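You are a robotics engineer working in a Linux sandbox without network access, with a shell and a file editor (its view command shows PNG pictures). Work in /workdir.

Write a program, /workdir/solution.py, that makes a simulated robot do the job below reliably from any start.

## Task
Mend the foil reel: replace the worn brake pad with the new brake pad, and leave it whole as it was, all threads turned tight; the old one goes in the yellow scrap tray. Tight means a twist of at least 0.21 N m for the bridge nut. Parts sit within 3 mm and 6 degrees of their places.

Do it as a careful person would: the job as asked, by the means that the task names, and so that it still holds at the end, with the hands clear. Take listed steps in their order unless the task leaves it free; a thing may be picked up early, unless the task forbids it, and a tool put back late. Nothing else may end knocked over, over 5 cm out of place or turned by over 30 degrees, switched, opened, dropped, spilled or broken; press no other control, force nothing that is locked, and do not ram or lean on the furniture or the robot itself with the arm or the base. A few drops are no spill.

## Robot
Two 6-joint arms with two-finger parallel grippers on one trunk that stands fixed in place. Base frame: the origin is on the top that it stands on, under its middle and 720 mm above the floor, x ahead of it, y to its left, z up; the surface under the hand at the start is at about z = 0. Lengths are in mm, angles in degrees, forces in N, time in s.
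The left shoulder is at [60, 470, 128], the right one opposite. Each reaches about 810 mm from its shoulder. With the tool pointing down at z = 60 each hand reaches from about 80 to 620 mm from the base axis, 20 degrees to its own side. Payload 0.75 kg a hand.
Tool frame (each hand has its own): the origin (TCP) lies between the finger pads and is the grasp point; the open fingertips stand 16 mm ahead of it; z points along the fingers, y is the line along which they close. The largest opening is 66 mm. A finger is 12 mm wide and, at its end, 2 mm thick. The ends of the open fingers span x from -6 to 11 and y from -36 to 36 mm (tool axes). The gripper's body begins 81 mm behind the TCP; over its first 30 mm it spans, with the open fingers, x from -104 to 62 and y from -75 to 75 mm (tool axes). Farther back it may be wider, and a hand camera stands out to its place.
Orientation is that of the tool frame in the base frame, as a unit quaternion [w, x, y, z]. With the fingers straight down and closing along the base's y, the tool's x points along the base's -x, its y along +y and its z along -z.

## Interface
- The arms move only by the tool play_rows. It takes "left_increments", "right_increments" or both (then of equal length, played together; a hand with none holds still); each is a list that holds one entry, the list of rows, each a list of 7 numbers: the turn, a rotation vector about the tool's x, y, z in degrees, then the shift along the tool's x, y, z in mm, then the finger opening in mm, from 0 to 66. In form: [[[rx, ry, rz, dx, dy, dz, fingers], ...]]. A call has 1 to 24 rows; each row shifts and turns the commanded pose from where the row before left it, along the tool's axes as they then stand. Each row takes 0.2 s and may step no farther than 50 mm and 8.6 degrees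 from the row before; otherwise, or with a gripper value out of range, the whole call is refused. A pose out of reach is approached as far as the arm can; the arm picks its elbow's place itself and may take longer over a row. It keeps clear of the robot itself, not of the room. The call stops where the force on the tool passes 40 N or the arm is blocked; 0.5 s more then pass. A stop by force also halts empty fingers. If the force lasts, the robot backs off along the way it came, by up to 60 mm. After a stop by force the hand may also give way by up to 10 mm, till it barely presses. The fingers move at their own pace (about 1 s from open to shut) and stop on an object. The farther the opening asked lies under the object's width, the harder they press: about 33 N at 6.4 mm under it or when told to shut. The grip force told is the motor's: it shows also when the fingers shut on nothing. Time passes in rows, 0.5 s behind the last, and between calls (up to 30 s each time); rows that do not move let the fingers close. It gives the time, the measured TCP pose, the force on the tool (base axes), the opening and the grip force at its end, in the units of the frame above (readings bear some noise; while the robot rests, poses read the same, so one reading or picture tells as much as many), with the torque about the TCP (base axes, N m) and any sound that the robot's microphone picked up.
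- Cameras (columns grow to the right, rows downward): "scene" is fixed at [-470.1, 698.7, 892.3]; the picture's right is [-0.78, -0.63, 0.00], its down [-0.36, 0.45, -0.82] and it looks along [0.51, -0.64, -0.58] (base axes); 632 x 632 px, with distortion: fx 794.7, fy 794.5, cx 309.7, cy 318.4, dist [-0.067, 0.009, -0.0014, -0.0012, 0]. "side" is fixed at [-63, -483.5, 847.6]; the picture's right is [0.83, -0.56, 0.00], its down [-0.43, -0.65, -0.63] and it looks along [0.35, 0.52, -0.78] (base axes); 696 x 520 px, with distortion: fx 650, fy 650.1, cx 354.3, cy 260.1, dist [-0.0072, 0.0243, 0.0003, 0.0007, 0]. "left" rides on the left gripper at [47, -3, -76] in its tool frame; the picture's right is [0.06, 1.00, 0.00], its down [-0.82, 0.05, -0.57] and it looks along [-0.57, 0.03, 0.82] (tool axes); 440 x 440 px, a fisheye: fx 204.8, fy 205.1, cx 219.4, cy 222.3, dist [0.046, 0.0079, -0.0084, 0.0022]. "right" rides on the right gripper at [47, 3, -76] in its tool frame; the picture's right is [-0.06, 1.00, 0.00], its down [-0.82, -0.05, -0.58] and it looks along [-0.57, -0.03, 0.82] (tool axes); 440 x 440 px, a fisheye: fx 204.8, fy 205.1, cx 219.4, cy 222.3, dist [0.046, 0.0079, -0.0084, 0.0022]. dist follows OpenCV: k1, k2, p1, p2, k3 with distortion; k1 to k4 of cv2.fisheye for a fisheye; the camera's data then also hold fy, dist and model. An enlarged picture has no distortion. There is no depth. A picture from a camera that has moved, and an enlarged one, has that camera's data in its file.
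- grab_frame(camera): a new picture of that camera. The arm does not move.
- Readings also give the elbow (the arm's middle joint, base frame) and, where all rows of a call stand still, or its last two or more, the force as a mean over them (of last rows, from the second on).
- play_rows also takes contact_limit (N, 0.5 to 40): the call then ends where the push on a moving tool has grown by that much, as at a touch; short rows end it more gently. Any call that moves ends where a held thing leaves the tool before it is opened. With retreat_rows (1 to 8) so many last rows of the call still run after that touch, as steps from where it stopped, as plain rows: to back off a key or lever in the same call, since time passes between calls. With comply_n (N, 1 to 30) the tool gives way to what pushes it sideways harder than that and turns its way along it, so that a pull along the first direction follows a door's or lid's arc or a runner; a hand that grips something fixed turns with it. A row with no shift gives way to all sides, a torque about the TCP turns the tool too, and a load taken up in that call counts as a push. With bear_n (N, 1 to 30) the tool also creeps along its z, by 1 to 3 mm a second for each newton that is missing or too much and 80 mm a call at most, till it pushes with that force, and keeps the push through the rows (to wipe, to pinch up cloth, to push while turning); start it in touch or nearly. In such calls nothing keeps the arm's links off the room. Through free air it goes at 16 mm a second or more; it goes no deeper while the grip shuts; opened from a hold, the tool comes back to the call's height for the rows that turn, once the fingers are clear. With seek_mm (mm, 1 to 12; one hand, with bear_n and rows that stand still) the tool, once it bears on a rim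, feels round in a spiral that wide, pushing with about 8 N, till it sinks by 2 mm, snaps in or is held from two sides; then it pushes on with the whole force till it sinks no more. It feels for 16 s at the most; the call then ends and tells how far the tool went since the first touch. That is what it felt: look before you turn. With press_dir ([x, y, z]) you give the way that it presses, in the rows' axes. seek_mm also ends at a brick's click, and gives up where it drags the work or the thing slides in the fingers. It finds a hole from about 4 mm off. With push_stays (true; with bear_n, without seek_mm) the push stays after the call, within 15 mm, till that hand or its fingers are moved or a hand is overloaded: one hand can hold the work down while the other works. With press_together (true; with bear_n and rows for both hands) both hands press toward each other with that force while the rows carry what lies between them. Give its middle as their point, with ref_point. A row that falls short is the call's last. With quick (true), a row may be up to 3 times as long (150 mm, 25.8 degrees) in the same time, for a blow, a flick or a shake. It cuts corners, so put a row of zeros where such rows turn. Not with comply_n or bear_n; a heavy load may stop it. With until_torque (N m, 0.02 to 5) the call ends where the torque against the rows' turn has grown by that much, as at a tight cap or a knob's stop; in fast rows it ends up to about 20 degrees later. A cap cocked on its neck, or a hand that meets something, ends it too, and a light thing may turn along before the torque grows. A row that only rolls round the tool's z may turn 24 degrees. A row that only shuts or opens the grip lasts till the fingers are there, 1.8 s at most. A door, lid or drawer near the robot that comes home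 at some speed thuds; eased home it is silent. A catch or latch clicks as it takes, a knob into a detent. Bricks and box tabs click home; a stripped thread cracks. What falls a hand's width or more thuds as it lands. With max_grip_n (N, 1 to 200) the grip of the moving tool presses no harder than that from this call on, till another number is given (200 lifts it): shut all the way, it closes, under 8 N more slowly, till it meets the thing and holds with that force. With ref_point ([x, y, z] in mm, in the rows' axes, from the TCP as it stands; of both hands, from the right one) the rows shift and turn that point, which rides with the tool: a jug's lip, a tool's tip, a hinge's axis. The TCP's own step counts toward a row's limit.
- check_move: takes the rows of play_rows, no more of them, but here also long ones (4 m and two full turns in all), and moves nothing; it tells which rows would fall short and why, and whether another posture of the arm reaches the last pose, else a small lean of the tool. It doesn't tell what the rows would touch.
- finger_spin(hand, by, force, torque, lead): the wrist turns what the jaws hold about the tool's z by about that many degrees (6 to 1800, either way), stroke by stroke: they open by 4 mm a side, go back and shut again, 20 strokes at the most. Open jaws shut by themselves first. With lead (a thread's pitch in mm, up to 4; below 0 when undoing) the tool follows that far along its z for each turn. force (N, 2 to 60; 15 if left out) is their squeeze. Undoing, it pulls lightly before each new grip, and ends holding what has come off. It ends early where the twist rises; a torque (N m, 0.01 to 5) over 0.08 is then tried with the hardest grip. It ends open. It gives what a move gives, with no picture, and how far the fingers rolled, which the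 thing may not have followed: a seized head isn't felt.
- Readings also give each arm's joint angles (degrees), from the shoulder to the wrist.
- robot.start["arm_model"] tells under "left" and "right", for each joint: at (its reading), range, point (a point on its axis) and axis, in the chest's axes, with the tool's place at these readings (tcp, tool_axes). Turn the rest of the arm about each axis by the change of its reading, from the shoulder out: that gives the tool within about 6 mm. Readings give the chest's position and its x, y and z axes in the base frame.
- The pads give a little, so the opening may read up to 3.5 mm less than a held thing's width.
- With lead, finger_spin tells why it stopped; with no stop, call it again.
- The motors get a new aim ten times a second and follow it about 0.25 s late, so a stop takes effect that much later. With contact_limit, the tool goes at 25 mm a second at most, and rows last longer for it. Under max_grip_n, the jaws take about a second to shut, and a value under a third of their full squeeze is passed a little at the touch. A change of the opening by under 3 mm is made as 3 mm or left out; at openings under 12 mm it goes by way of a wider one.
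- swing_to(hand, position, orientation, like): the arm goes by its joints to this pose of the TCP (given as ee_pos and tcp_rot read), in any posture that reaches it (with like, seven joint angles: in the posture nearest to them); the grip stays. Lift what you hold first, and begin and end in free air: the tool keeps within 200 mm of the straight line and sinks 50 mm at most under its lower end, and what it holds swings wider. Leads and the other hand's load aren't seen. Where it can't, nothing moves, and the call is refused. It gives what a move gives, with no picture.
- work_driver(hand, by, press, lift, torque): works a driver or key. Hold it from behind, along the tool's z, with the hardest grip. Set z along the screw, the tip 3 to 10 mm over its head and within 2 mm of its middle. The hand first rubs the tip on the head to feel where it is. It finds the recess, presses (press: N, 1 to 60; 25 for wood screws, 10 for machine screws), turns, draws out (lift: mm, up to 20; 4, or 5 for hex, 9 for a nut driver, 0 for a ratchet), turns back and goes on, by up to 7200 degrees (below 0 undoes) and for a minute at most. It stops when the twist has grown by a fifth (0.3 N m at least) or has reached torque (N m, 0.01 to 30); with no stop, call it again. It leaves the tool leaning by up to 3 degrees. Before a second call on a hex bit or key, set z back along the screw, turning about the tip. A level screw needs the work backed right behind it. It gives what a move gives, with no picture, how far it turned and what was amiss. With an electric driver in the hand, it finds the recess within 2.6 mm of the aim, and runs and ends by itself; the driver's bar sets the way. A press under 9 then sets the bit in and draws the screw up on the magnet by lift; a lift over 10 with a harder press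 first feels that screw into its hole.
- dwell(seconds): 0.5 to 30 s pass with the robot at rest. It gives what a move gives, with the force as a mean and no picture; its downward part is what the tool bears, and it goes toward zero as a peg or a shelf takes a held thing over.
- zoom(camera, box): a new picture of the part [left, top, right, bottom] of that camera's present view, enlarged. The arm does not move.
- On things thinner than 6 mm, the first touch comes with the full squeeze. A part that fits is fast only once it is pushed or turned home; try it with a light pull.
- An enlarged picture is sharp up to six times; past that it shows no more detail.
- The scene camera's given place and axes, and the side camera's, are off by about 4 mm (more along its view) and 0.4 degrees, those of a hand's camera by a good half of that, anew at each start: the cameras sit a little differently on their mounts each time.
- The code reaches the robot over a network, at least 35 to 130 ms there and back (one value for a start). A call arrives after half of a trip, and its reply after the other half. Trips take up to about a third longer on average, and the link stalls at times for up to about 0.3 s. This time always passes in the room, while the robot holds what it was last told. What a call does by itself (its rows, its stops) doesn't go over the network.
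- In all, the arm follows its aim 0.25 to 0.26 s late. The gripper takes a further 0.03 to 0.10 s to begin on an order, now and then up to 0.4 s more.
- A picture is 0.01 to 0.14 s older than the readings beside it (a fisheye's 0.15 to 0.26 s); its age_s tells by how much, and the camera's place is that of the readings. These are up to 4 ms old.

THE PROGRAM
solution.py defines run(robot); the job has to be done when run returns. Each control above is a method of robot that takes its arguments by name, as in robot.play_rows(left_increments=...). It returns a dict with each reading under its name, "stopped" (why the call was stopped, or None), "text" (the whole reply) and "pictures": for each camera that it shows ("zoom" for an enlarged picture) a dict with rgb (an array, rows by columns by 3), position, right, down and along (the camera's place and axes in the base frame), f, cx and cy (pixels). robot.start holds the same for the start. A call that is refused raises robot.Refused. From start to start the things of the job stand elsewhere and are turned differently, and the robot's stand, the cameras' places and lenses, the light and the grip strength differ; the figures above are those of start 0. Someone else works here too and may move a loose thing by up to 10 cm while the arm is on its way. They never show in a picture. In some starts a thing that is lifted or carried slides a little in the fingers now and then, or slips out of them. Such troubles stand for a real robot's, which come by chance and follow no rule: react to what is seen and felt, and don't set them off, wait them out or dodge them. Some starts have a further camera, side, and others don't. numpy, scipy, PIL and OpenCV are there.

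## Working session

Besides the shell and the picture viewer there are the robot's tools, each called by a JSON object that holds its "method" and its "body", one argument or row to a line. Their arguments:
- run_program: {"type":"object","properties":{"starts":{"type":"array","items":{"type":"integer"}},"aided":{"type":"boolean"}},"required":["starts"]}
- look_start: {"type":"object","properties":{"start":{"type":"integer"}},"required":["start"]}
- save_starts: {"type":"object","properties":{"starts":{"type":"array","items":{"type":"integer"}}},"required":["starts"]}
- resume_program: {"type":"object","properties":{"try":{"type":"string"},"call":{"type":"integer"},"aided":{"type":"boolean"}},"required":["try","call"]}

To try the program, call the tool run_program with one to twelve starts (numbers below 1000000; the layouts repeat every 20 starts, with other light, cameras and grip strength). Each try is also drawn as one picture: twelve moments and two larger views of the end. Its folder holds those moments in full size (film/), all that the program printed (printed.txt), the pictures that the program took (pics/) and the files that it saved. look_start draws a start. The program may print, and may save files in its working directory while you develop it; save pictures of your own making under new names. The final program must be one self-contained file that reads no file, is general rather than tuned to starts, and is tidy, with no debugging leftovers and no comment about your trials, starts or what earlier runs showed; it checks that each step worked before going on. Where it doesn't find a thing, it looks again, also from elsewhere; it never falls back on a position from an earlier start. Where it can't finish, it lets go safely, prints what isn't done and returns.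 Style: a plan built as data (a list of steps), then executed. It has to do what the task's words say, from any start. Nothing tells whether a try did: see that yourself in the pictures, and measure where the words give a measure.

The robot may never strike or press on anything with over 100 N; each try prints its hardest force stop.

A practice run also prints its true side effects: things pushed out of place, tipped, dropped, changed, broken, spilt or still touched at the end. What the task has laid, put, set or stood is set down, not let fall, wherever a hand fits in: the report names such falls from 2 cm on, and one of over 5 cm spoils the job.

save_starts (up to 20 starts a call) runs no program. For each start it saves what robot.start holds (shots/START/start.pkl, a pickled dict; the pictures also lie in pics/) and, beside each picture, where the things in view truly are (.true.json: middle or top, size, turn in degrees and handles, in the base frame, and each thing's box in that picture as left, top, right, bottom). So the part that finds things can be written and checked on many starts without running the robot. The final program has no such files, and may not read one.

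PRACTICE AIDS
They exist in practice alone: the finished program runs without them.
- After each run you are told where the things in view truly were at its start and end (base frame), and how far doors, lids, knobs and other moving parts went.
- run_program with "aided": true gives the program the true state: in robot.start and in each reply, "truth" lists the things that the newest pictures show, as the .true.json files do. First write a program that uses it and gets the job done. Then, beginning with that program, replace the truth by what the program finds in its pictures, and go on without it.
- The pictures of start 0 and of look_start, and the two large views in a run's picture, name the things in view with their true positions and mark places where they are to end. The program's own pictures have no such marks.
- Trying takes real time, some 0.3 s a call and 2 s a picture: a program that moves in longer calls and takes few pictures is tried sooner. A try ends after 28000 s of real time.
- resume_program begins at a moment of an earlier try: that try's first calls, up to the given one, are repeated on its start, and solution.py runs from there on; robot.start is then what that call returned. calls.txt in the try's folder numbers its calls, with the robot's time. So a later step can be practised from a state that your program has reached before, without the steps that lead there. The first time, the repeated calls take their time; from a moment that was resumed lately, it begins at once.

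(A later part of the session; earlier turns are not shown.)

View /workdir/runs/022_start6/film.png

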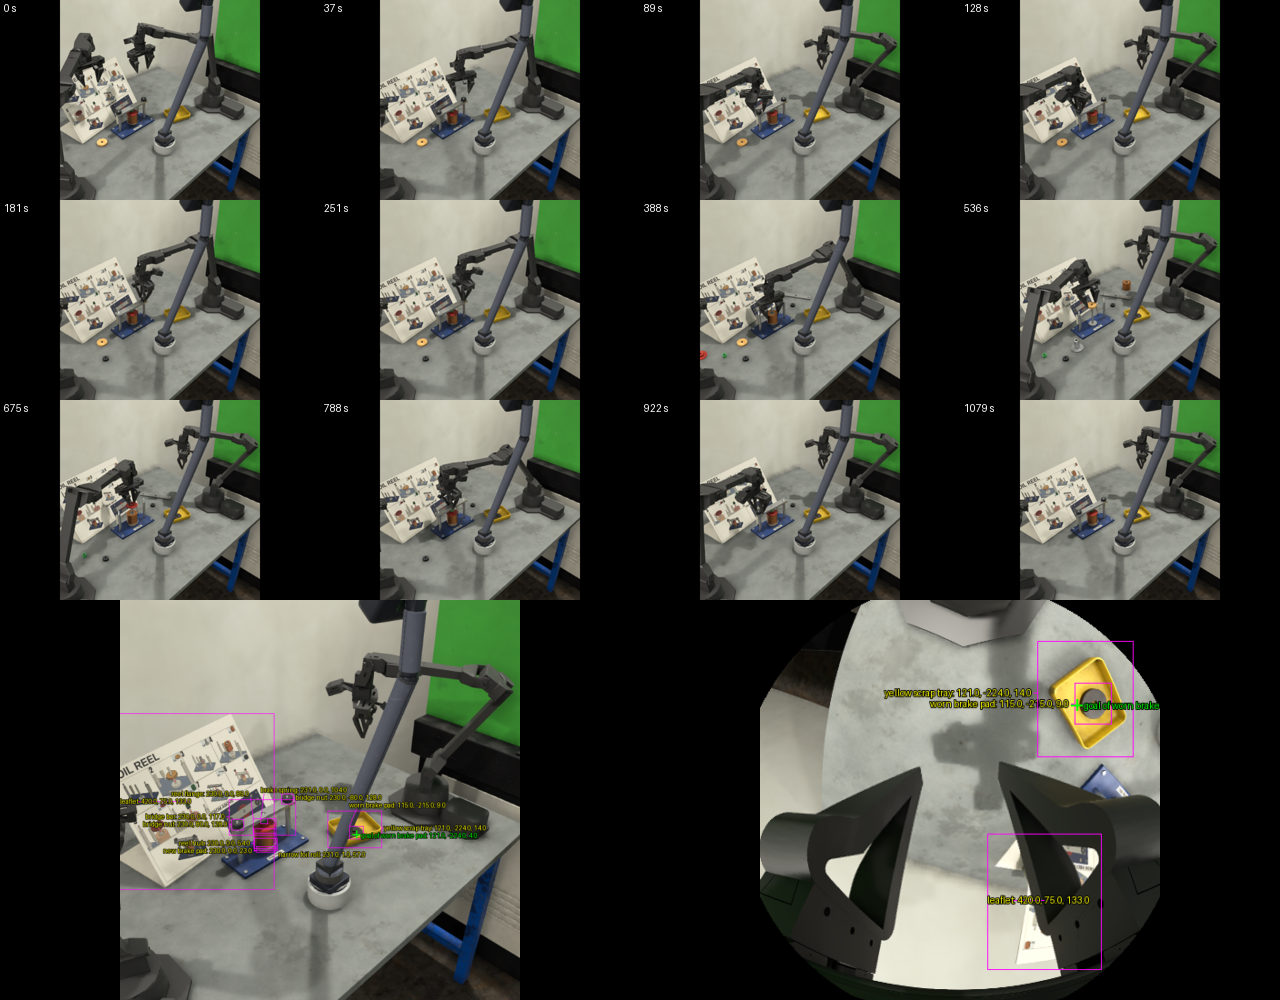

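```bash
cd /workdir; ls; wc -l dev/src/*.py dev/*.py; ls runs | tail -20
```

```text
dev
lay.py
pics
runs
shots
solution.py
start0
   173 dev/src/a_geo.py
   259 dev/src/b_see.py
   174 dev/src/c_models.py
   289 dev/src/d_arm.py
   203 dev/src/e_plan.py
   406 dev/src/f_job.py
    32 dev/ba.py
    10 dev/build.py
    25 dev/cal1.py
    12 dev/cal2.py
    16 dev/cal3.py
    55 dev/cal4.py
    13 dev/fing.py
    41 dev/fing2.py
    51 dev/fing3.py
    45 dev/h.py
    21 dev/handpic.py
    17 dev/handpic2.py
    60 dev/k0.py
    22 dev/lf.py
  1563 dev/lib.py
   801 dev/lib_old.py
    42 dev/m0.py
    15 dev/plot.py
    33 dev/pm.py
    55 dev/tail.py
    44 dev/tp.py
    38 dev/tri.py
    14 dev/ts.py
   154 dev/v0.py
    19 dev/x1.py
  4702 total
008_start2
008_start7
009_start2
010_start3
010_start6
011_start6
012_start6
013_start6
014_start6
015_start6
016_start6
017_start6
018_start6
019_start6
020_start6
021_start6
022_start0
022_start12
022_start19
022_start6
```

```bash
cd /workdir; cat dev/src/a_geo.py dev/src/b_see.py
```

```text
import collections
import functools
import itertools
import time

import cv2
import numpy as np
from scipy.spatial import ConvexHull
from scipy.spatial.transform import Rotation


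class Trouble(Exception):
    """A step did not work out."""


# ---------------------------------------------------------------- geometry (mm, degrees)

def rot(v):
    return cv2.Rodrigues(np.radians(np.asarray(v, float)))[0]


def rotvec(R):
    return Rotation.from_matrix(R).as_rotvec(degrees=True)


def frame(p=(0, 0, 0), turn=(0, 0, 0)):
    T = np.eye(4)
    T[:3, :3], T[:3, 3] = rot(turn), p
    return T


def twist(v):
    return frame(v[:3], v[3:])


def untwist(T):
    return np.r_[T[:3, 3], rotvec(T[:3, :3])]


def inv(T):
    M = np.eye(4)
    M[:3, :3], M[:3, 3] = T[:3, :3].T, -T[:3, :3].T @ T[:3, 3]
    return M


def apply(T, P):
    return np.asarray(P, float) @ T[:3, :3].T + T[:3, 3]


def unit(v):
    return v / (np.linalg.norm(v, axis=-1, keepdims=True) + 1e-12)


def gap(goal, T):
    """Shift and turn, in the outer axes, that lead from T to goal."""
    return np.r_[goal[:3, 3] - T[:3, 3], rotvec(goal[:3, :3] @ T[:3, :3].T)]


def shifted(T, shift, turn=(0, 0, 0)):
    M = T.copy()
    M[:3, :3] = rot(turn) @ T[:3, :3]
    M[:3, 3] += shift
    return M


def raised(T, dz):
    return shifted(T, (0, 0, dz))


def between(A, B, step, turn_step):
    """Poses along the straight way from A (left out) to B."""
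    d = gap(B, A)
    n = int(max(1, np.ceil(np.linalg.norm(d[:3]) / step), np.ceil(np.linalg.norm(d[3:]) / turn_step)))
    return [shifted(A, d[:3] * k / n, d[3:] * k / n) for k in range(1, n + 1)]


def downward(p, yaw=0, pitch=0):
    """Tool pose with the fingers down, turned about the vertical and leant about the closing line."""
    return frame(p, (0, 0, yaw)) @ np.diag([-1., 1, -1, 1]) @ frame(turn=(0, pitch, 0))


def upright(T, z):
    return frame((*T[:2, 3], z), (0, 0, yaw_of(T)))


def spun(T, angle):
    return T @ frame(turn=(0, 0, angle))


def yaw_of(T):
    return np.degrees(np.arctan2(-T[0, 1], T[1, 1]))


def wrapped(angle):
    return (angle + 180) % 360 - 180


def tilt_of(T):
    return np.degrees(np.arccos(np.clip(T[2, 2], -1, 1)))


def spread(*sigmas):
    return np.diag(np.square(np.array(sigmas, float)))


def carry_over(T):
    """Matrix that takes a small twist in T's own axes to the same motion in the outer axes."""
    A = np.kron(np.eye(2), T[:3, :3])
    A[:3, 3:] = np.radians(np.cross(T[:3, 3], T[:3, :3].T).T)
    return A


def ring(x, y, r, z, n):
    a = (np.arange(n) + .5) * 2 * np.pi / n
    return np.c_[x + r * np.cos(a), y + r * np.sin(a), np.full(n, float(z))]


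# A solid is a convex body, given by the rows (normal, offset) of its bounding planes.

def hull(P):
    return np.unique(ConvexHull(P).equations.round(6), axis=0)


def box(low, high):
    return np.vstack([np.c_[np.eye(3), -np.array(high, float)], np.c_[-np.eye(3), np.array(low, float)]])


def cylinder(x, y, r, z0, z1):
    n = ring(0, 0, 1, 0, 16)
    return np.vstack([np.c_[n, -r - n[:, 0] * x - n[:, 1] * y], [0, 0, 1, -z1], [0, 0, -1, z0]])


def moved(solids, T):
    M = inv(T)
    return [E @ M for E in solids]


def hidden(eye, P, solids, shrink=.5):
    """Which of the points P lie behind a solid, seen from eye."""
    out = np.zeros(len(P), bool)
    for E in solids:
        a, b = E[:, :3] @ eye + E[:, 3] + shrink, (P - eye) @ E[:, :3].T
        t = -a / np.where(np.abs(b) < 1e-9, 1e-9, b)
        out |= np.where(b < 0, t, 0).max(1) < np.minimum(np.where(b >= 0, t, 1).min(1), 1)
    return out


def stacked(solids):
    """The solids' planes in one array, filled up with repeats."""
    return np.array([np.resize(E, (max(map(len, solids)), 4)) for E in solids], np.float32)


def clearance(balls, planes):
    """Least distance of the balls (x, y, z, radius) from the stacked solids; below zero inside."""
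    flat = planes.reshape(-1, 4)
    d = (flat[:, :3] @ balls[:, :3].T.astype(np.float32) + flat[:, 3:]).reshape(*planes.shape[:2], -1)
    return (d.max(1).min(0) - balls[:, 3]).min()


def as_balls(P, radius=0.):
    return np.c_[P, np.full(len(P), radius)]


def placed(balls, T):
    return np.c_[apply(T, balls[:, :3]), balls[:, 3]]


def mirrored(P):
    return np.vstack([P, np.array(P) * [1, -1, 1]]).astype(float)


def corners(low, high):
    return np.array(list(itertools.product(*zip(low, high))), float)


# ---------------------------------------------------------------- pictures and edge fitting

# What a thing has more of than its surroundings, as weights on red, green and blue.
TONES = {'blue': (-.5, -.5, 1), 'unblue': (.5, .5, -1), 'red': (1, -1, 0), 'warm': (1, 0, -1),
         'green': (-.5, 1, -.5), 'yellow': (.5, .5, -1), 'light': (.33, .34, .33),
         'dark': (-.33, -.34, -.33), 'any': (0, 0, 0)}


FIXED_CAMERA, PLACED_CAMERA = spread(4, 4, 7, .4, .4, .4), spread(1.5, 1.5, 1.5, .25, .25, .25)


class View:
    """A picture with its lens and place, balanced so that grey things are grey."""

    def __init__(self, picture):
        self.f = np.array([picture['f'], picture.get('fy', picture['f'])])
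        self.c = np.array([picture['cx'], picture['cy']])
        self.model, self.dist = picture.get('model'), picture.get('dist')
        axes = np.array([picture['right'], picture['down'], picture['along']]).T
        self.pose = frame(picture['position'], rotvec(axes))
        rgb = picture['rgb'].astype(np.float32)
        px = rgb[::3, ::3].reshape(-1, 3)
        px = px[(px.min(1) > 60) & (px.max(1) < 240)]
        gain = np.ones(3)
        for tolerance in (.35, .15, .08):
            q = px * gain
            grey = q[np.ptp(q, axis=1) < tolerance * q.mean(1)]
            if len(grey) > 50:
                gain = gain / np.median(grey / grey.mean(1, keepdims=True), axis=0)
        self.rgb = (rgb * gain).astype(np.float32)
        self.blinds = self.own_blinds = []  # solids, in the camera's axes, that hide things: all, and the hand's own
        self.doubt = FIXED_CAMERA  # covariance of the pose, in the camera's axes

    def project(self, X):
        if self.model == 'fisheye':
            r = np.hypot(X[..., 0], X[..., 1]) + 1e-9
            t, k = np.arctan2(r, X[..., 2]), self.dist
            q = np.minimum(t, 1.5) ** 2
            xy = X[..., :2] * (t * (1 + q * (k[0] + q * (k[1] + q * (k[2] + q * k[3])))) / r)[..., None]
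        else:
            xy = X[..., :2] / np.maximum(X[..., 2:], 1e-3)
            if self.model == 'radial':
                k1, k2, p1, p2, k3 = self.dist
                x, y = xy[..., 0], xy[..., 1]
                q = np.minimum(x * x + y * y, 1)
                g = 1 + q * (k1 + q * (k2 + q * k3))
                xy = np.stack([x * g + 2 * p1 * x * y + p2 * (q + 2 * x * x),
                               y * g + p1 * (q + 2 * y * y) + 2 * p2 * x * y], -1)
        return xy * self.f + self.c

    def pixels(self, P):
        return self.project(apply(inv(self.pose), P))

    def inside(self, uv, margin=3):
        h, w = self.rgb.shape[:2]
        ok = (uv > margin).all(-1) & (uv < np.array([w, h]) - 1 - margin).all(-1)
        if self.model == 'fisheye':
            ok &= np.linalg.norm(uv - self.c, axis=-1) < 1.17 * self.f[0] - margin
        return ok

    def doubt_at(self, place):
        """The covariance that the camera's own gives to a thing seen at place, in the thing's axes."""
        A = carry_over(inv(place) @ self.pose)
        return A @ self.doubt @ A.T

    def open_field(self):
        """For each fourth pixel, whether it is in the picture and not behind a blind."""
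        h, w = self.rgb.shape[:2]
        field = self.inside(np.stack(np.meshgrid(np.arange(0, w, 4), np.arange(0, h, 4)), -1) + 2).astype(np.uint8)
        if self.blinds:
            rays = 500 * unit(np.stack(np.meshgrid(*[np.tan(np.linspace(-1.25, 1.25, 140))] * 2, [1.]), -1).reshape(-1, 3))
            for u, v in self.project(rays[hidden(np.zeros(3), rays, self.blinds, -1)]) // 4:
                cv2.circle(field, (int(u), int(v)), 1, 0, -1)
        return field.astype(bool)

    def sample(self, uv):
        u = uv.astype(np.float32)
        return cv2.remap(self.rgb, u[..., 0], u[..., 1], cv2.INTER_LINEAR, borderMode=cv2.BORDER_REPLICATE)


class Shape:
    """The edges by which a thing is known, the solids it is made of, and balls that fill its slender parts."""

    def __init__(self):
        self.marks, self.walls, self.solids, self.balls = [], [], [], []

    def add(self, P, along, inward, tone):
        self.marks.append(np.hstack([P] + [np.broadcast_to(v, P.shape) for v in (along, inward, TONES[tone])]))
        return self

    def rim(self, r, z, tone, hole=False, at=(0, 0)):
        P = ring(*at, r, z, int(10 + 2 * r))
        out = unit(P - [*at, z])
        return self.add(P, np.cross([0, 0, 1], out), out if hole else -out, tone)

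    def line(self, a, b, inward, tone, step=3):
        a, b = np.array(a, float), np.array(b, float)
        n = max(2, int(np.linalg.norm(b - a) / step))
        return self.add(a + np.outer((np.arange(n) + .5) / n, b - a), unit(b - a), np.array(inward, float), tone)

    def rectangle(self, x0, x1, y, z, tone, step=3, corner=2):
        C = np.array([(x0, -y, z), (x1, -y, z), (x1, y, z), (x0, y, z)], float)
        for a, b in zip(C, np.roll(C, -1, 0)):
            t = unit(b - a)
            self.line(a + corner * t, b - corner * t, np.cross([0, 0, 1], t), tone, step)
        return self

    def drum(self, r, z0, z1, tone=None, at=(0, 0)):
        self.solids.append(cylinder(*at, r, z0, z1))
        self.balls.append(as_balls(ring(*at, r, z1, int(5 + r / 2))))
        self.balls += [[*at, z, r] for z in np.arange(z1 - r, z0, -max(r, 6))[:-1]]
        if tone:
            self.walls.append((np.array(at), r, z0, z1, tone))
        return self

    def block(self, x, y, z0, z1):
        self.solids.append(box((-x, -y, z0), (x, y, z1)))
        self.balls.append(as_balls(np.vstack(Shape().rectangle(-x, x, y, z1, 'any', 10, -4).marks)[:, :3]))
        return self

    def join(self, other, T):
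        self.solids += moved(other.solids, T)
        return self

    def size(self):
        return sum(map(len, self.marks))

    def edges(self, eye):
        """All edge points, with the outlines that the round walls show toward eye."""
        outline = Shape()
        for at, r, z0, z1, tone in self.walls:
            d = eye[:2] - at
            if np.linalg.norm(d) > 1.2 * r:
                for side in (-1, 1):
                    a = np.arctan2(d[1], d[0]) + side * np.arccos(r / np.linalg.norm(d))
                    n = np.array([np.cos(a), np.sin(a), 0])
                    outline.line(r * n + [*at, z0], r * n + [*at, z1], -n, tone)
        return np.vstack(self.marks + outline.marks)


def find_edges(view, shape, T, reach):
    """For each visible edge point of shape (at T in the camera's axes), the likeliest steps across it."""
    eye = inv(T)[:3, 3]
    E = shape.edges(eye)
    X = apply(T, E[:, :3])
    uv = view.project(X)
    ok = view.inside(uv) & (X[:, 2] > 5)
    ok[ok] = ~hidden(eye, E[ok, :3], shape.solids)
    ok[ok] = ~hidden(np.zeros(3), X[ok], view.blinds, -1)
    E, X, uv = E[ok], X[ok], uv[ok]
    if len(E) < 6:
        return None
    along = view.project(X + .1 * E[:, 3:6] @ T[:3, :3].T) - uv
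    weight, along = np.clip(15 * np.linalg.norm(along, axis=1), .3, 1), unit(along)
    normal = np.c_[-along[:, 1], along[:, 0]]
    inward = view.project(X + .1 * E[:, 6:9] @ T[:3, :3].T) - uv
    normal *= np.sign(np.sum(normal * inward, 1) + 1e-9)[:, None]
    k = np.arange(-reach - 1.5, reach + 1.6, .5)
    at = uv[:, None] + k[None, :, None] * normal[:, None]
    profile = sum(view.sample(at + j * along[:, None]) for j in (-1, 0, 1)) / 3
    change, level = profile[:, 4:] - profile[:, :-4], (profile[:, 4:] + profile[:, :-4]).mean(2) / 2 + 25
    step = np.einsum('nkc,nc->nk', change, E[:, 9:])
    free = ~E[:, 9:].any(1)
    step[free] = np.linalg.norm(change[free], axis=2) * .58
    step *= view.inside(at[:, 2:-2], 1)
    a, b, c = step[:, :-2], step[:, 1:-1], step[:, 2:]
    contrast = np.maximum(b, 0) / level[:, 1:-1]
    strength = ((b > a) & (b >= c)) * contrast ** 2 / (contrast ** 2 + .12 ** 2)
    offset = k[3:-3] + .25 * (a - c) / np.minimum(a - 2 * b + c, -1e-6)
    best = np.argsort(-strength, axis=1)[:, :5]
    strength = np.take_along_axis(strength, best, 1)
    return E[:, :3], uv, normal, weight, strength, np.take_along_axis(offset, best, 1) * (strength > 0)


WIDE, NEAR, FINE = ((30, 16), (16, 7), (7, 2.5), (3, .9)), ((12, 5), (5, 2), (3, .9)), ((5, 2), (3, .9))


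class Fit:
    """The pose that lays a shape's edges best on a picture, from a guess and its covariance."""

    def __init__(self, view, shape, guess, doubt, passes=NEAR):
        start = T = inv(view.pose) @ guess
        prior = np.linalg.inv(doubt)
        self.pose, self.knowledge, self.support, self.count = guess, np.zeros((6, 6)), 0., 0
        for reach, width in passes:
            found = find_edges(view, shape, T, reach)
            if found is None:
                return
            P, uv0, normal, weight, strength, offset = found
            for sigma in np.geomspace(width, max(.6, width / 3), 6):
                X = apply(T, P)
                uv = view.project(X)
                G = np.stack([np.sum((view.project(X + .01 * a) - uv) * normal, 1) * 100 for a in T[:3, :3].T], 1)
                J = np.c_[G, np.radians(np.cross(P, G))]
                miss = offset - np.sum((uv - uv0) * normal, 1)[:, None]
                match = strength * np.exp(-.5 * (miss / sigma) ** 2)
                match /= match.sum(1, keepdims=True) + .15
                w = weight / (3 * sigma ** 2)
                H = (J.T * (match.sum(1) * w)) @ J
                pull = J.T @ ((match * miss).sum(1) * w) - prior @ untwist(inv(start) @ T)
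                T = T @ twist(np.linalg.solve(H + prior, pull))
        self.pose, self.knowledge, self.count = view.pose @ T, H, len(P)
        self.support = np.average(match.sum(1), weights=weight)
        self.points, self.matches = P, match.sum(1)  #D


def outline_score(view, outline, places, step):
    """For each place (x, y, z, yaw), how plainly the outline shows there, and how much of it is in view."""
    E = np.vstack(outline.marks)
    E = E[np.linspace(0, len(E) - 1, 44).astype(int)]
    P = np.vstack([E[:, :3] + .8 * step * E[:, 6:9], E[:, :3] - .8 * step * E[:, 6:9]])
    field, to_camera = view.open_field(), inv(view.pose)
    score, share = np.zeros(len(places)), np.zeros(len(places))
    for yaw in np.unique(places[:, 3]):
        chosen = np.flatnonzero(places[:, 3] == yaw)
        X = (places[chosen, :3] @ to_camera[:3, :3].T)[:, None] + apply(to_camera, P @ rot((0, 0, yaw)).T)
        uv = view.project(X.astype(np.float32))
        cell = np.clip(uv // 4, 0, np.array(field.shape[::-1]) - 1).astype(int)
        seen = np.logical_and(*np.split(field[cell[..., 1], cell[..., 0]] & (X[..., 2] > 5), 2, 1))
        inner, outer = np.split(view.sample(uv), 2, 1)
        change = np.where(E[:, 9:].any(1), np.einsum('nkc,kc->nk', inner - outer, E[:, 9:]),
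                          .58 * np.linalg.norm(inner - outer, axis=2))
        contrast = change / ((inner + outer).mean(2) / 2 + 25)
        score[chosen] = (seen * contrast / np.hypot(contrast, .2)).mean(1)
        share[chosen] = seen.mean(1)
    return score, share


def search(views, thing, low, high, taken=(), tries=6):
    """How well the likeliest upright pose of a thing between the corners low and high fits, and that pose."""
    axes = [np.arange(a, b + 1, thing.step) for a, b in zip(low, high)] + [[0.], thing.yaws]
    places = np.stack(np.meshgrid(*axes), -1).reshape(-1, 4)
    for other in taken:
        places = places[other.distance(places[:, :2]) > .5 * thing.radius]
    if len(places) == 0:
        return 0., None
    score, share = np.sum([outline_score(view, thing.outline, places, thing.step) for view in views], 0)
    score, found = score / (share + .4), []
    turn = np.ptp(thing.yaws) / max(1, len(thing.yaws) - 1) / 2 + .01
    for _ in range(tries):
        x, y, _, yaw = places[score.argmax()]
        near = np.hypot(*(places[:, :2] - (x, y)).T) < 2.5 * thing.step
        score[near & (np.abs(places[:, 3] - yaw) <= 4 * turn)] = -1
        doubt = spread(thing.step, thing.step, .3, .1, .1, turn)
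        found.append(fit_upright(views, thing.shape, frame((x, y, 0), (0, 0, yaw)), doubt))
    return max(found, key=lambda pair: pair[0])


def fit_upright(views, shape, guess, doubt):
    """Fit a shape that stands on the table; gives how well it fits in the two best views, and its pose."""
    fits = [Fit(view, shape, guess, doubt + view.doubt_at(guess), WIDE) for view in views]
    merit = np.array([fit.support * min(1, fit.count / shape.size() / .5) for fit in fits])
    offsets = np.array([untwist(inv(guess) @ fit.pose) for fit in fits])
    middle = offsets[merit.argmax()]
    merit[np.linalg.norm(offsets[:, :2] - middle[:2], axis=1) > 15] = 0
    pose = guess @ twist(np.average(offsets, 0, merit ** 6 + 1e-12) * [1, 1, 0, 0, 0, 1])
    return np.sort(merit)[-2:].mean(), pose
```

```bash
cd /workdir; cat dev/src/c_models.py dev/src/d_arm.py
```

```text
# ---------------------------------------------------------------- the hand and the things

MOUNTS = {'left': twist([46.891, -2.791, -75.288, -28.084, -26.437, 83.679]),
          'right': twist([46.853, 2.216, -75.648, -26.884, -28.538, 90.251])}
FULL_OPEN = 66


def finger_edges(opening):
    shape = Shape()
    A, B, inner, outer = np.array([[8.6, .13, 16.55], [-1.4, -.08, 15.95], [-24.6, 6.5, -48.4], [15.1, 19.1, -19.4]])
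    for side in (-1, 1):
        def on(p):
            return p * [1, side, 1] + [0, side * opening / 2, 0]
        shape.line(on(.85 * A + .15 * B), on(.85 * B + .15 * A), (0, side, 0), 'dark', 1)
        shape.line(on(.97 * B + .03 * inner), on(inner), (0, side, 0), 'dark', 2)
        shape.line(on(.97 * A + .03 * outer + [0, .5, 0]), on(.8 * outer + .2 * A), (-1, 0, 0), 'dark', 2)
    return shape


BLADE = np.array([[8.6, 0, 16.5], [-1.4, 0, 16], [8.6, 1.5, 16.5], [-1.4, 1.5, 16], [-28, 7.5, -56], [-28, 27.5, -56],
                  [19, 6, -38], [19, 27.5, -38], [19, 7.5, -70], [19, 27.5, -70], [-20, 8, -70], [-20, 27.5, -70]])
KNUCKLE = np.array([[x, y, z] for y in (7, 27.5) for x, z in ((18, -36), (26, -42), (28, -50), (24, -57), (10, -50))])


FINGER = np.vstack([BLADE, KNUCKLE])
HAND_BODY = (corners((-14, -75, -83), (12, 75, -74)),                                                 # rail
             mirrored([(x, y, z) for x, y in ((-31, 20), (-21, 75), (20, 75), (37, 20)) for z in (-83.5, -104)]),
             np.vstack([apply(MOUNTS['left'], corners((-8, -8, -17), (8, 8, 0))) * [1, 0, 1] + [0, y, 0]
                        for y in (-11, 11)]),                                                          # camera
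             mirrored([(x, 23, z) for x, z in ((-30, -106), (-104, -98), (-116, -122), (-78, -143), (-30, -138))]),
             np.vstack([ring(0, 0, 40, z, 8) for z in (-104, -150, -190, -228)]))                      # wrist
FINGERTIP = 16


def fingers(opening, *pieces):
    return [P * [1, side, 1] + [0, side * opening / 2, 0] for side in (-1, 1) for P in pieces]


@functools.lru_cache(None)
def finger_solids(opening):
    return [hull(P) for P in fingers(opening, BLADE, KNUCKLE)] + [box((-25, -75, -100), (22, 75, -71))]


@functools.lru_cache(None)
def hand_shape(opening):
    shape, pieces = Shape(), fingers(opening, FINGER) + list(HAND_BODY)
    shape.balls, shape.solids = [as_balls(P) for P in pieces], [hull(P) for P in pieces]
    return shape


# The reel's frame stands on the table under the spindle, with y along the bridge.
STUD_Y, STUD_TOP, SPINDLE_TOP, NUT_HOME, NUT_LOOSE, THREAD_PITCH = 80, 135.5, 121, 122, 130, 1.25


def stand_shape():
    """What stays of the reel when all loose parts are off: plate, label, bolts, rollers, posts, spindle."""
    shape = Shape().rectangle(-50.3, 50.3, 108.5, 7.5, 'blue').rectangle(-46.3, -32.7, 26.4, 8, 'light', 2.5, 1)
    for side in (-1, 1):
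        for x in (-39.3, 39.3):
            shape.rim(5.4, 10, 'unblue', at=(x, side * 97.4))
        roller, post = (37.9, side * 66.1), (0, side * STUD_Y)
        shape.drum(6.8, 30, 83.6, 'light', roller).rim(6.8, 83.6, 'light', at=roller).drum(3, 83.6, 88, at=roller)
        shape.drum(7, 10, 112, 'any', post).drum(4, 112, STUD_TOP, at=post)
    return shape.block(50.3, 108.5, -1, 7.5).drum(23, 7, 18).drum(5, 18, 108).drum(3.7, 104, SPINDLE_TOP)


def whole_reel():
    shape = stand_shape()
    for side in (-1, 1):
        at = (0, side * STUD_Y)
        shape.drum(13.5, 122, 135, at=at).rim(13.5, 135, 'dark', at=at).rim(13.5, 122, 'dark', at=at)
    shape.rectangle(-15, 15, 95, 122, 'any', 4).rim(5.7, 122, 'light', True).block(15, 95, 112, 122)
    return shape.drum(27, 32, 82).drum(29, 27, 32).drum(29, 82, 86).rim(29.4, 85.2, 'red')


def leaflet_shape():
    shape, foot, top, half = Shape(), np.array([-96.5, 0, 2]), np.array([46, 0, 264]), np.array([0, 210, 0])
    shape.line(foot - half, foot + half, unit(top - foot), 'light', 8)
    for side in (-1, 1):
        shape.line(foot + side * half, top + side * half, (0, -side, 0), 'light', 8)
    shape.line(top - half, top + half, unit(foot - top), 'light', 12)
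    shape.balls.append(as_balls(np.vstack(shape.marks)[:, :3]))
    shape.solids.append(hull(mirrored([foot + half, top + half, (-96.5, 210, -1), (96.5, 210, -1)])))
    return shape


def tray_shape():
    shape = Shape().rectangle(-50, 50, 60, 28, 'yellow', 4, 9)
    shape.balls.append(as_balls(np.vstack(Shape().rectangle(-48, 48, 58, 26, 'any', 5).marks)[:, :3], 2))
    return shape


class Thing:
    """Something on the table. A search for it goes by its outline, in steps of the given length and over
    the given yaws. Its footprint is a rectangle (half) grown by radius."""

    def __init__(self, name, shape, outline, step, yaws=(0,), half=(0, 0), radius=0, margin=4):
        self.name, self.shape, self.outline, self.step, self.yaws = name, shape, outline, step, np.array(yaws, float)
        self.half, self.radius, self.margin = np.array(half), radius, margin
        self.pose = self.where = None  # where is 'reel', 'table', 'tray' or 'hand', or None while it is not known

    def distance(self, xy):
        local = (xy - self.pose[:2, 3]) @ self.pose[:2, :2]
        return np.linalg.norm(np.maximum(np.abs(local) - self.half, 0), axis=-1) - self.radius


def fixtures():
    reel = Thing('reel', whole_reel(), Shape().rectangle(-50, 50, 108, 7.5, 'blue'), 12, range(-90, 90, 10), (50, 108))
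    leaflet = Thing('leaflet', leaflet_shape(), leaflet_shape(), 18, range(-64, 65, 8), (96, 210), margin=10)
    return reel, leaflet, Thing('scrap tray', tray_shape(), tray_shape(), 10, range(-90, 90, 15), (50, 60))


class Part(Thing):
    """A loose part of the reel, with its origin under its middle. seat is its place in the reel's frame, mouth the
    height of the tip that it slides onto, width what the fingers span, grip their tips' height over its bottom."""

    spins = sorted(range(-180, 180, 10), key=abs)
    leans = [(pitch, 0) for pitch in (0, 8, -8, 14, -14, 17, -17, 21, -21, 26, -26, 32, -32, 38, -38)]

    def __init__(self, name, shape, outline, radius, height, seat, width, grip, mouth=SPINDLE_TOP, spare=16):
        super().__init__(name, shape, outline, max(3, radius / 5), radius=radius)
        self.height, self.seat, self.width, self.grip, self.mouth = height, frame(seat), width, grip, mouth
        self.home, self.open = self.seat, min(FULL_OPEN, width + spare)
        self.hold = None  # its pose in the frame of the tool that holds it

    def hold_for(self, pitch, roll):
        lowest = 5 * abs(np.sin(np.radians(pitch))) + self.width / 2 * abs(np.sin(np.radians(roll)))
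        tool = downward((0, 0, self.grip + lowest), 0, pitch) @ frame(turn=(roll, 0, 0))
        return inv(tool @ frame((0 if isinstance(self, Nut) else -1.5, 0, -FINGERTIP)))


class Bar(Part):
    spins = (0, 180)
    leans = sorted(itertools.product((0, 12, -12, 24, -24, 36, -36, 45, -45), (0, 4, -4, 8, -8)),
                   key=lambda lean: abs(lean[0]) + 6 * abs(lean[1]))

    def __init__(self):
        outline = Shape().rectangle(-15, 15, 95, 10, 'any', 4)
        shape = Shape().rectangle(-15, 15, 95, 10, 'any', 4).block(15, 95, 0, 10).rim(5.7, 10, 'any', True)
        for side in (-1, 1):
            shape.rim(4.6, 10, 'any', True, (0, side * STUD_Y))
        super().__init__('bridge bar', shape, outline, 15, 10, (0, 0, 112), 30, 1.5, STUD_TOP, 20)
        self.half, self.step, self.yaws = np.array([0, 80]), 7, np.arange(-90., 90, 6)

    def hold_for(self, pitch, roll):
        return spun(super().hold_for(pitch, roll), 90)


class Nut(Part):
    def __init__(self, name, side):
        shape = Shape().drum(13.5, 0, 13).rim(13.6, 13, 'dark').rim(13.6, 0, 'dark').rim(4.2, 13, 'light', True)
        super().__init__(name, shape, Shape().rim(14, 6, 'dark'), 14, 13, (0, side * STUD_Y, NUT_LOOSE), 28, 5, STUD_TOP, 14)
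        self.home = frame((0, side * STUD_Y, NUT_HOME))


def pad(name, tone):
    shape = Shape().drum(25, 0, 9).rim(25, 9, tone).rim(25, 0, tone).rim(5.75, 9, tone, True)
    return Part(name, shape, Shape().rim(25, 5, tone), 25, 9, (0, 0, 18), 50, 2, spare=9)


def all_parts():
    hub = Shape().drum(29, 0, 5).drum(12, 5, 52).rim(29.1, 5, 'any').rim(12, 51.5, 'any').rim(5.6, 53, 'light', True)
    roll = Shape().drum(27, 0, 50).rim(27, 50, 'warm').rim(27, 0, 'warm').rim(12.55, 50, 'light', True)
    flange = Shape().drum(29, 0, 4).drum(14, 4, 14).rim(29.1, 4, 'red').rim(13.9, 14, 'any').rim(5.6, 14, 'red', True)
    spring = Shape().drum(9.4, 0, 15).rim(9.4, 15, 'green').rim(9.4, 0, 'green').rim(5.5, 15, 'green', True)
    parts = [pad('worn pad', 'any'), pad('new pad', 'warm'),
             Part('hub', hub, Shape().rim(29, 5, 'any'), 29, 53, (0, 0, 27), 24, 30),
             Part('foil roll', roll, Shape().rim(27, 50, 'warm'), 27, 50, (0, 0, 32), 54, 30, 80),
             Part('flange', flange, Shape().rim(29, 4, 'red'), 29, 14, (0, 0, 82), 28, 6.5),
             Part('spring', spring, Shape().rim(9.5, 9, 'green'), 9.5, 15, (0, 0, 96), 19, 4),
             Bar(), Nut('left nut', 1), Nut('right nut', -1)]
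    return {part.name: part for part in parts}


# ---------------------------------------------------------------- an arm that learns its own errors

class Chain:
    """Kinematics of one arm by its joint readings."""

    def __init__(self, model, chest):
        self.used = [i for i, axis in enumerate(model['axis']) if np.linalg.norm(axis) > .5]
        self.q0 = np.array(model['at'])[self.used]
        self.limits = np.array(model['range'])[self.used]
        self.axes = unit(np.array(model['axis'])[self.used]) @ chest[:3, :3].T
        self.points = apply(chest, np.array(model['point'])[self.used])
        self.tool = chest @ frame(model['tcp'], rotvec(np.array(model['tool_axes']).T))
        self.shoulder, elbow, wrist = self.points[[1, 2, 4]]
        self.wrist = apply(inv(self.tool), wrist)
        self.span = np.linalg.norm(elbow - self.shoulder) + np.linalg.norm(wrist - elbow)

    def forward(self, q):
        """The tool's pose, its Jacobian and a point on each joint's axis."""
        T, M, axes, points = np.eye(4), np.eye(4), np.empty((6, 3)), np.empty((6, 3))
        for j, (axis, point) in enumerate(zip(self.axes, self.points)):
            axes[j], points[j] = T[:3, :3] @ axis, T[:3, :3] @ point + T[:3, 3]
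            M[:3, :3] = rot(axis * (q[j] - self.q0[j]))
            M[:3, 3] = point - M[:3, :3] @ point
            T = T @ M
        T = T @ self.tool
        return T, np.vstack([np.radians(np.cross(axes, T[:3, 3] - points)).T, axes.T]), points

    def inverse(self, goal, q):
        """Joint angles near q that give the pose, or None."""
        for _ in range(25):
            T, J, _ = self.forward(q)
            miss = gap(goal, T)
            if np.abs(miss).max() < .005:
                return q
            d = np.linalg.solve(J.T @ J + 1e-4 * np.eye(6), J.T @ miss)
            q = q + d * min(1, 25 / np.abs(d).max())
        return None


class Arm:
    """Poses are true ones. The errors of the readings are learnt from pictures of the reel:
    an offset for each joint, a misplaced foot, and a rest at the tool that fades as the arm moves on."""

    SLACK = np.array([.27, .62, .35, .05, .08, .4])   # how far a joint's aim must lead before the joint follows
    TRIFLE = np.array([.07, .08, .15, 0, 0, .2])      # joint errors not worth turning back for
    SPARE = np.array([1, 3, 14, 5, 3, 5])             # what a plan leaves free before each joint's limit
    WAIST_STOP = 76.                                  # farther in, the arm meets the robot's body
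    REST = spread(.6, .6, .6, .2, .2, .2)

    def __init__(self, robot, side):
        self.robot, self.side, self.sign = robot, side, 1 if side == 'left' else -1
        start = robot.start
        chest = frame(start['chest position'], rotvec(np.array(start['chest axes']).T))
        self.chain = Chain(start['arm_model'][side], chest)
        self.low, self.high = self.chain.limits[:, 0] + [3, 3, 12, 3, 3, 3], self.chain.limits[:, 1] - 3
        self.high[0] = self.WAIST_STOP
        self.mount = MOUNTS[side]
        self.errors = np.zeros(18)
        self.doubt = spread(1.5, 1, 1.5, 3.5, 3.5, 3.5, 8, 8, 3, 1, .5, 1, .6, .6, .6, .2, .2, .2)
        self.grip, self.load, self.q = FULL_OPEN, None, None
        self.read(start)
        self.aim, self.trail = self.q.copy(), np.zeros(6)
        self.home = self.joints_for(downward((240, self.sign * 390, 220), -30 * self.sign))

    # -- where the arm is

    def read(self, reply):
        self.reply = reply
        w, x, y, z = reply[self.side + '_tcp_rot']
        told = frame(reply[self.side + '_ee_pos'], Rotation.from_quat([x, y, z, w]).as_rotvec(degrees=True))
        self.opening = reply[self.side + '_opening']
        self.take_place(told, np.array(reply[self.side + '_joint angles'])[self.chain.used])

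    def take_place(self, told, near):
        q = self.chain.inverse(told, near)
        q = near if q is None else q
        if self.q is not None:
            way = gap(told, self.chain.forward(self.q)[0])
            keep = np.exp(-np.linalg.norm(way[:3]) / 150 - np.linalg.norm(way[3:]) / 60)
            fade = np.r_[np.ones(12), np.full(6, keep)]
            self.errors, self.doubt = self.errors * fade, self.doubt * np.outer(fade, fade)
            self.doubt[12:, 12:] += (1 - keep ** 2) * self.REST
        self.q = q

    def pose_at(self, q):
        return twist(self.errors[6:12]) @ self.chain.forward(q + self.errors[:6])[0] @ twist(self.errors[12:])

    @property
    def pose(self):
        return self.pose_at(self.q)

    @property
    def away(self):
        return np.abs(self.q - self.home).max() > 5

    def waist_for(self, goal):
        """The first joint's angle for a pose, and the wrist's distance from the shoulder."""
        out = apply(inv(twist(self.errors[6:12])) @ goal, self.chain.wrist) - self.chain.shoulder
        return np.degrees(np.arctan2(-self.sign * out[1], out[0])) - self.errors[0], np.linalg.norm(out)

    def may_reach(self, goal):
        waist, distance = self.waist_for(goal)
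        return waist < self.WAIST_STOP and distance < self.chain.span - 4

    def joints_for(self, goal, near=None, spare=0):
        """The readings at which the tool truly stands at goal, or None if it can't."""
        waist = self.waist_for(goal)[0]
        seed = np.array([waist, 0, 80, 0, 100, waist + self.sign * yaw_of(goal)]) if near is None else near
        q = self.chain.inverse(inv(twist(self.errors[6:12])) @ goal @ inv(twist(self.errors[12:])), seed + self.errors[:6])
        if q is None:
            return None
        q = wrapped(q - self.errors[:6]) if near is None else q - self.errors[:6]
        return q if self.leeway(q) > spare else None

    def leeway(self, q):
        """How far the joints are from their limits, in units of SPARE."""
        return (np.minimum(q - self.low, self.high - q) / self.SPARE).min()

    def forearm(self, q):
        elbow, wrist = apply(twist(self.errors[6:12]), self.chain.forward(q + self.errors[:6])[2][[2, 4]])
        return as_balls(np.linspace(elbow, wrist, 8), 38)

    def torque_about(self, point):
        """The torque on the tool about the vertical through point."""
        lever = (self.pose[:3, 3] - point) / 1000
        return self.reply[self.side + '_ft_torque'][2] + np.cross(lever, self.reply[self.side + '_force'])[2]

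    # -- looking

    def look(self):
        time.sleep(.25)  # the picture is older than the readings
        view = View(self.robot.grab_frame(camera=self.side)['pictures'][self.side])
        self.take_place(view.pose @ inv(MOUNTS[self.side]), self.q)
        view.pose = self.pose @ self.mount
        view.blinds = view.own_blinds = moved(finger_solids(round(self.opening)), inv(self.mount))
        A = self.sensitivity(view.pose)
        view.doubt = A @ self.doubt @ A.T
        return view

    def find_mount(self):
        """Find the camera's place on the hand from the fingers in its picture; tells whether they showed."""
        view = self.look()
        view.pose, view.blinds = MOUNTS[self.side], []
        to_tool = carry_over(view.pose)
        fit = Fit(view, finger_edges(self.opening), np.eye(4), to_tool @ spread(2.5, 2.5, 2.5, .2, .2, .2) @ to_tool.T,
                  ((16, 8), (8, 3), (3, .9)))
        log('mount', self.side, fit.support, untwist(fit.pose))  #D
        if fit.support > .5:
            self.mount = inv(fit.pose) @ view.pose
        return fit.support > .5

    def sensitivity(self, place):
        """How a thing that truly stands at place seems to move, in its own axes, with each error."""
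        T, J, _ = self.chain.forward(self.q + self.errors[:6])
        about_tool = carry_over(frame(T[:3, 3])) @ J
        return -carry_over(inv(place)) @ np.hstack([about_tool, np.eye(6), carry_over(T)])

    def learn(self, view, shape, place):
        """Fit a shape whose place is known, and learn from where it seems to be; tells whether it showed."""
        A = self.sensitivity(place)
        on_camera = carry_over(inv(place) @ view.pose)
        doubt = A @ self.doubt @ A.T + on_camera @ spread(.15, .15, .25, .05, .05, .05) @ on_camera.T
        if doubt[0, 0] + doubt[1, 1] > 6 ** 2:
            guesses = [shifted(place, (x, y, 0)) for x in (0, -20, 20) for y in (0, -20, 20)]
            fit = max((Fit(view, shape, guess, doubt, WIDE) for guess in guesses), key=lambda fit: fit.support)
        else:
            fit = Fit(view, shape, place, doubt, NEAR)
        note(view, fit, 'learn', self.side, untwist(inv(place) @ fit.pose))  #D
        if fit.support < .45 or fit.count < 30:
            return False
        gain = self.doubt @ A.T @ np.linalg.inv(doubt)
        self.errors = self.errors + gain @ untwist(inv(place) @ fit.pose)
        self.doubt = self.doubt - gain @ (doubt - np.linalg.inv(np.linalg.inv(doubt) + fit.knowledge)) @ gain.T
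        view.pose, view.doubt = self.pose @ self.mount, PLACED_CAMERA
        return True

    def see_load(self, view):
        """Find anew how the held part sits between the fingers."""
        part = self.load
        if not self.holds(part):
            raise Trouble(f'the {part.name} has left the fingers')
        view.blinds, A = view.own_blinds, carry_over(inv(part.hold) @ frame((0, 0, FINGERTIP - 3)))
        fit = Fit(view, part.shape, self.pose @ part.hold, A @ spread(2, .6, 2, .5, 2.5, .5) @ A.T)
        note(view, fit, 'load', part.name, untwist(inv(part.hold) @ inv(self.pose) @ fit.pose), untwist(fit.pose), truly(part))  #D
        if fit.support > .4:
            part.hold = inv(self.pose) @ fit.pose

    # -- moving

    def rows_to(self, aims):
        rows, T = [], self.chain.forward(self.aim)[0]
        for aim in aims:
            for step in between(T, self.chain.forward(aim)[0], 45, 8):
                d = untwist(inv(T) @ step)
                rows.append([*map(float, d[3:]), *map(float, d[:3]), float(self.grip)])
                T = step
        return rows

    def play(self, rows, aim, free, **options):
        """Play rows that end at the joint aim; tells whether they ran through or were ended by until_torque.
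        In free air, learn by how much the joints trail their aim."""
        for i in range(0, len(rows), 24):
            self.read(self.robot.play_rows(**{self.side + '_increments': [rows[i:i + 24]]}, **options))
            stop = self.reply['stopped']
            if stop:
                self.aim = self.q
                if 'torque grew' in stop:
                    return False
                raise Trouble(f'the {self.side} arm was {stop.split(";")[0]}')
            if 'out of reach' in self.reply['text']:
                self.aim = self.q + self.trail
                raise Trouble(f'the {self.side} arm fell short')
        self.aim = aim
        if free:
            self.trail = np.clip(self.trail, aim - self.q - self.SLACK, aim - self.q + self.SLACK)
        return True

    def run_joints(self, path, free=True, **options):
        """Lead the joints through the angles in path, taking up their slack at each turning back."""
        aims, q = [], self.q
        slack = np.clip(self.aim - self.q - self.trail, -self.SLACK, self.SLACK)
        for goal in path:
            wanted = np.sign(goal - q) * self.SLACK
            goes = (np.abs(goal - q) > self.TRIFLE) | (np.abs(wanted - slack) < .15)
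            q, slack = np.where(goes, goal, q), np.where(goes, wanted, slack)
            aims.append(q + self.trail + slack)
        return self.play(self.rows_to(aims), aims[-1], free, **options)

    def move(self, *goals, step=12, **options):
        """Go along straight lines, by step in each row."""
        path, q, T = [], self.q, self.pose
        for goal in goals:
            for pose in between(T, goal, step, 7):
                q = self.joints_for(pose, q, -.6)
                if q is None:
                    raise Trouble(f'the {self.side} arm cannot reach {goal[:3, 3].round()}')
                path.append(q)
            T = goal
        return self.run_joints(path, **options)

    def swing(self, stations, step=30):
        """The joint angles, row by row, on straight lines in joint space through stations."""
        path = [stations[0]]
        for a, b in zip(stations, stations[1:]):
            speed = np.array([self.chain.forward(q)[1] @ (b - a) for q in (a, (a + b) / 2, b)])
            rows = np.linalg.norm(speed.reshape(3, 2, 3), axis=2) / [step, 7]
            path += list(np.linspace(a, b, int(np.ceil(rows.max())) + 1)[1:])
        return path

    def drawn_up(self, q, lift, fold=0):
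        """q with the shoulder lifted and the elbow folded, the tool leaning as before where it can."""
        return np.clip(q + [0, -lift, fold, 0, lift - fold, 0], self.low, self.high)

    def settle(self, goal, tolerance=.6, tries=8):
        """Nudge the tool till it rests at goal; gives the miss that is left."""
        weights = np.array([1, 1, .5, 1, 1, 1])
        for attempt in range(tries + 1):
            miss = gap(goal, self.pose) * weights
            size = max(np.linalg.norm(miss[:3]), np.linalg.norm(miss[3:]) * .8)
            if size < tolerance or attempt == tries:
                return size
            J = self.chain.forward(self.q + self.errors[:6])[1] * weights[:, None]
            d = np.linalg.solve(J.T @ J + .05 * np.eye(6), J.T @ miss)
            taken_up = np.abs(np.sign(d) * self.SLACK - (self.aim - self.q - self.trail)) < .15
            J = J * ((np.abs(d) > self.TRIFLE) | taken_up)
            self.run_joints([self.q + .9 * np.linalg.solve(J.T @ J + .05 * np.eye(6), J.T @ miss)])

    def roll(self, angle, rise=0, pace=24, **options):
        """Turn the last joint alone, anticlockwise as seen from above, while the hand rises."""
        n = int(abs(angle) / pace) + 1
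        goal = self.chain.forward(self.aim)[0] @ frame((0, 0, -rise), (0, 0, -angle))
        aim = self.chain.inverse(goal, self.aim + [0, 0, 0, 0, 0, self.sign * angle])
        return self.play([[0, 0, float(-angle / n), 0, 0, float(-rise / n), float(self.grip)]] * n, aim, False, **options)

        if opening != self.grip:
            self.grip = opening
            self.play([[0, 0, 0, 0, 0, 0, float(opening)]], self.aim, False, max_grip_n=200)

    def holds(self, part):
        return self.grip < part.width and -4.5 < self.opening - part.width < 3

    def clamp(self, part):
        self.set_grip(max(part.width - 9, 12.5))
        log('clamp', part.name, self.opening, self.reply[self.side + '_gripper_force'])  #D
        if not self.holds(part):
            raise Trouble(f'the fingers do not hold the {part.name}')
```

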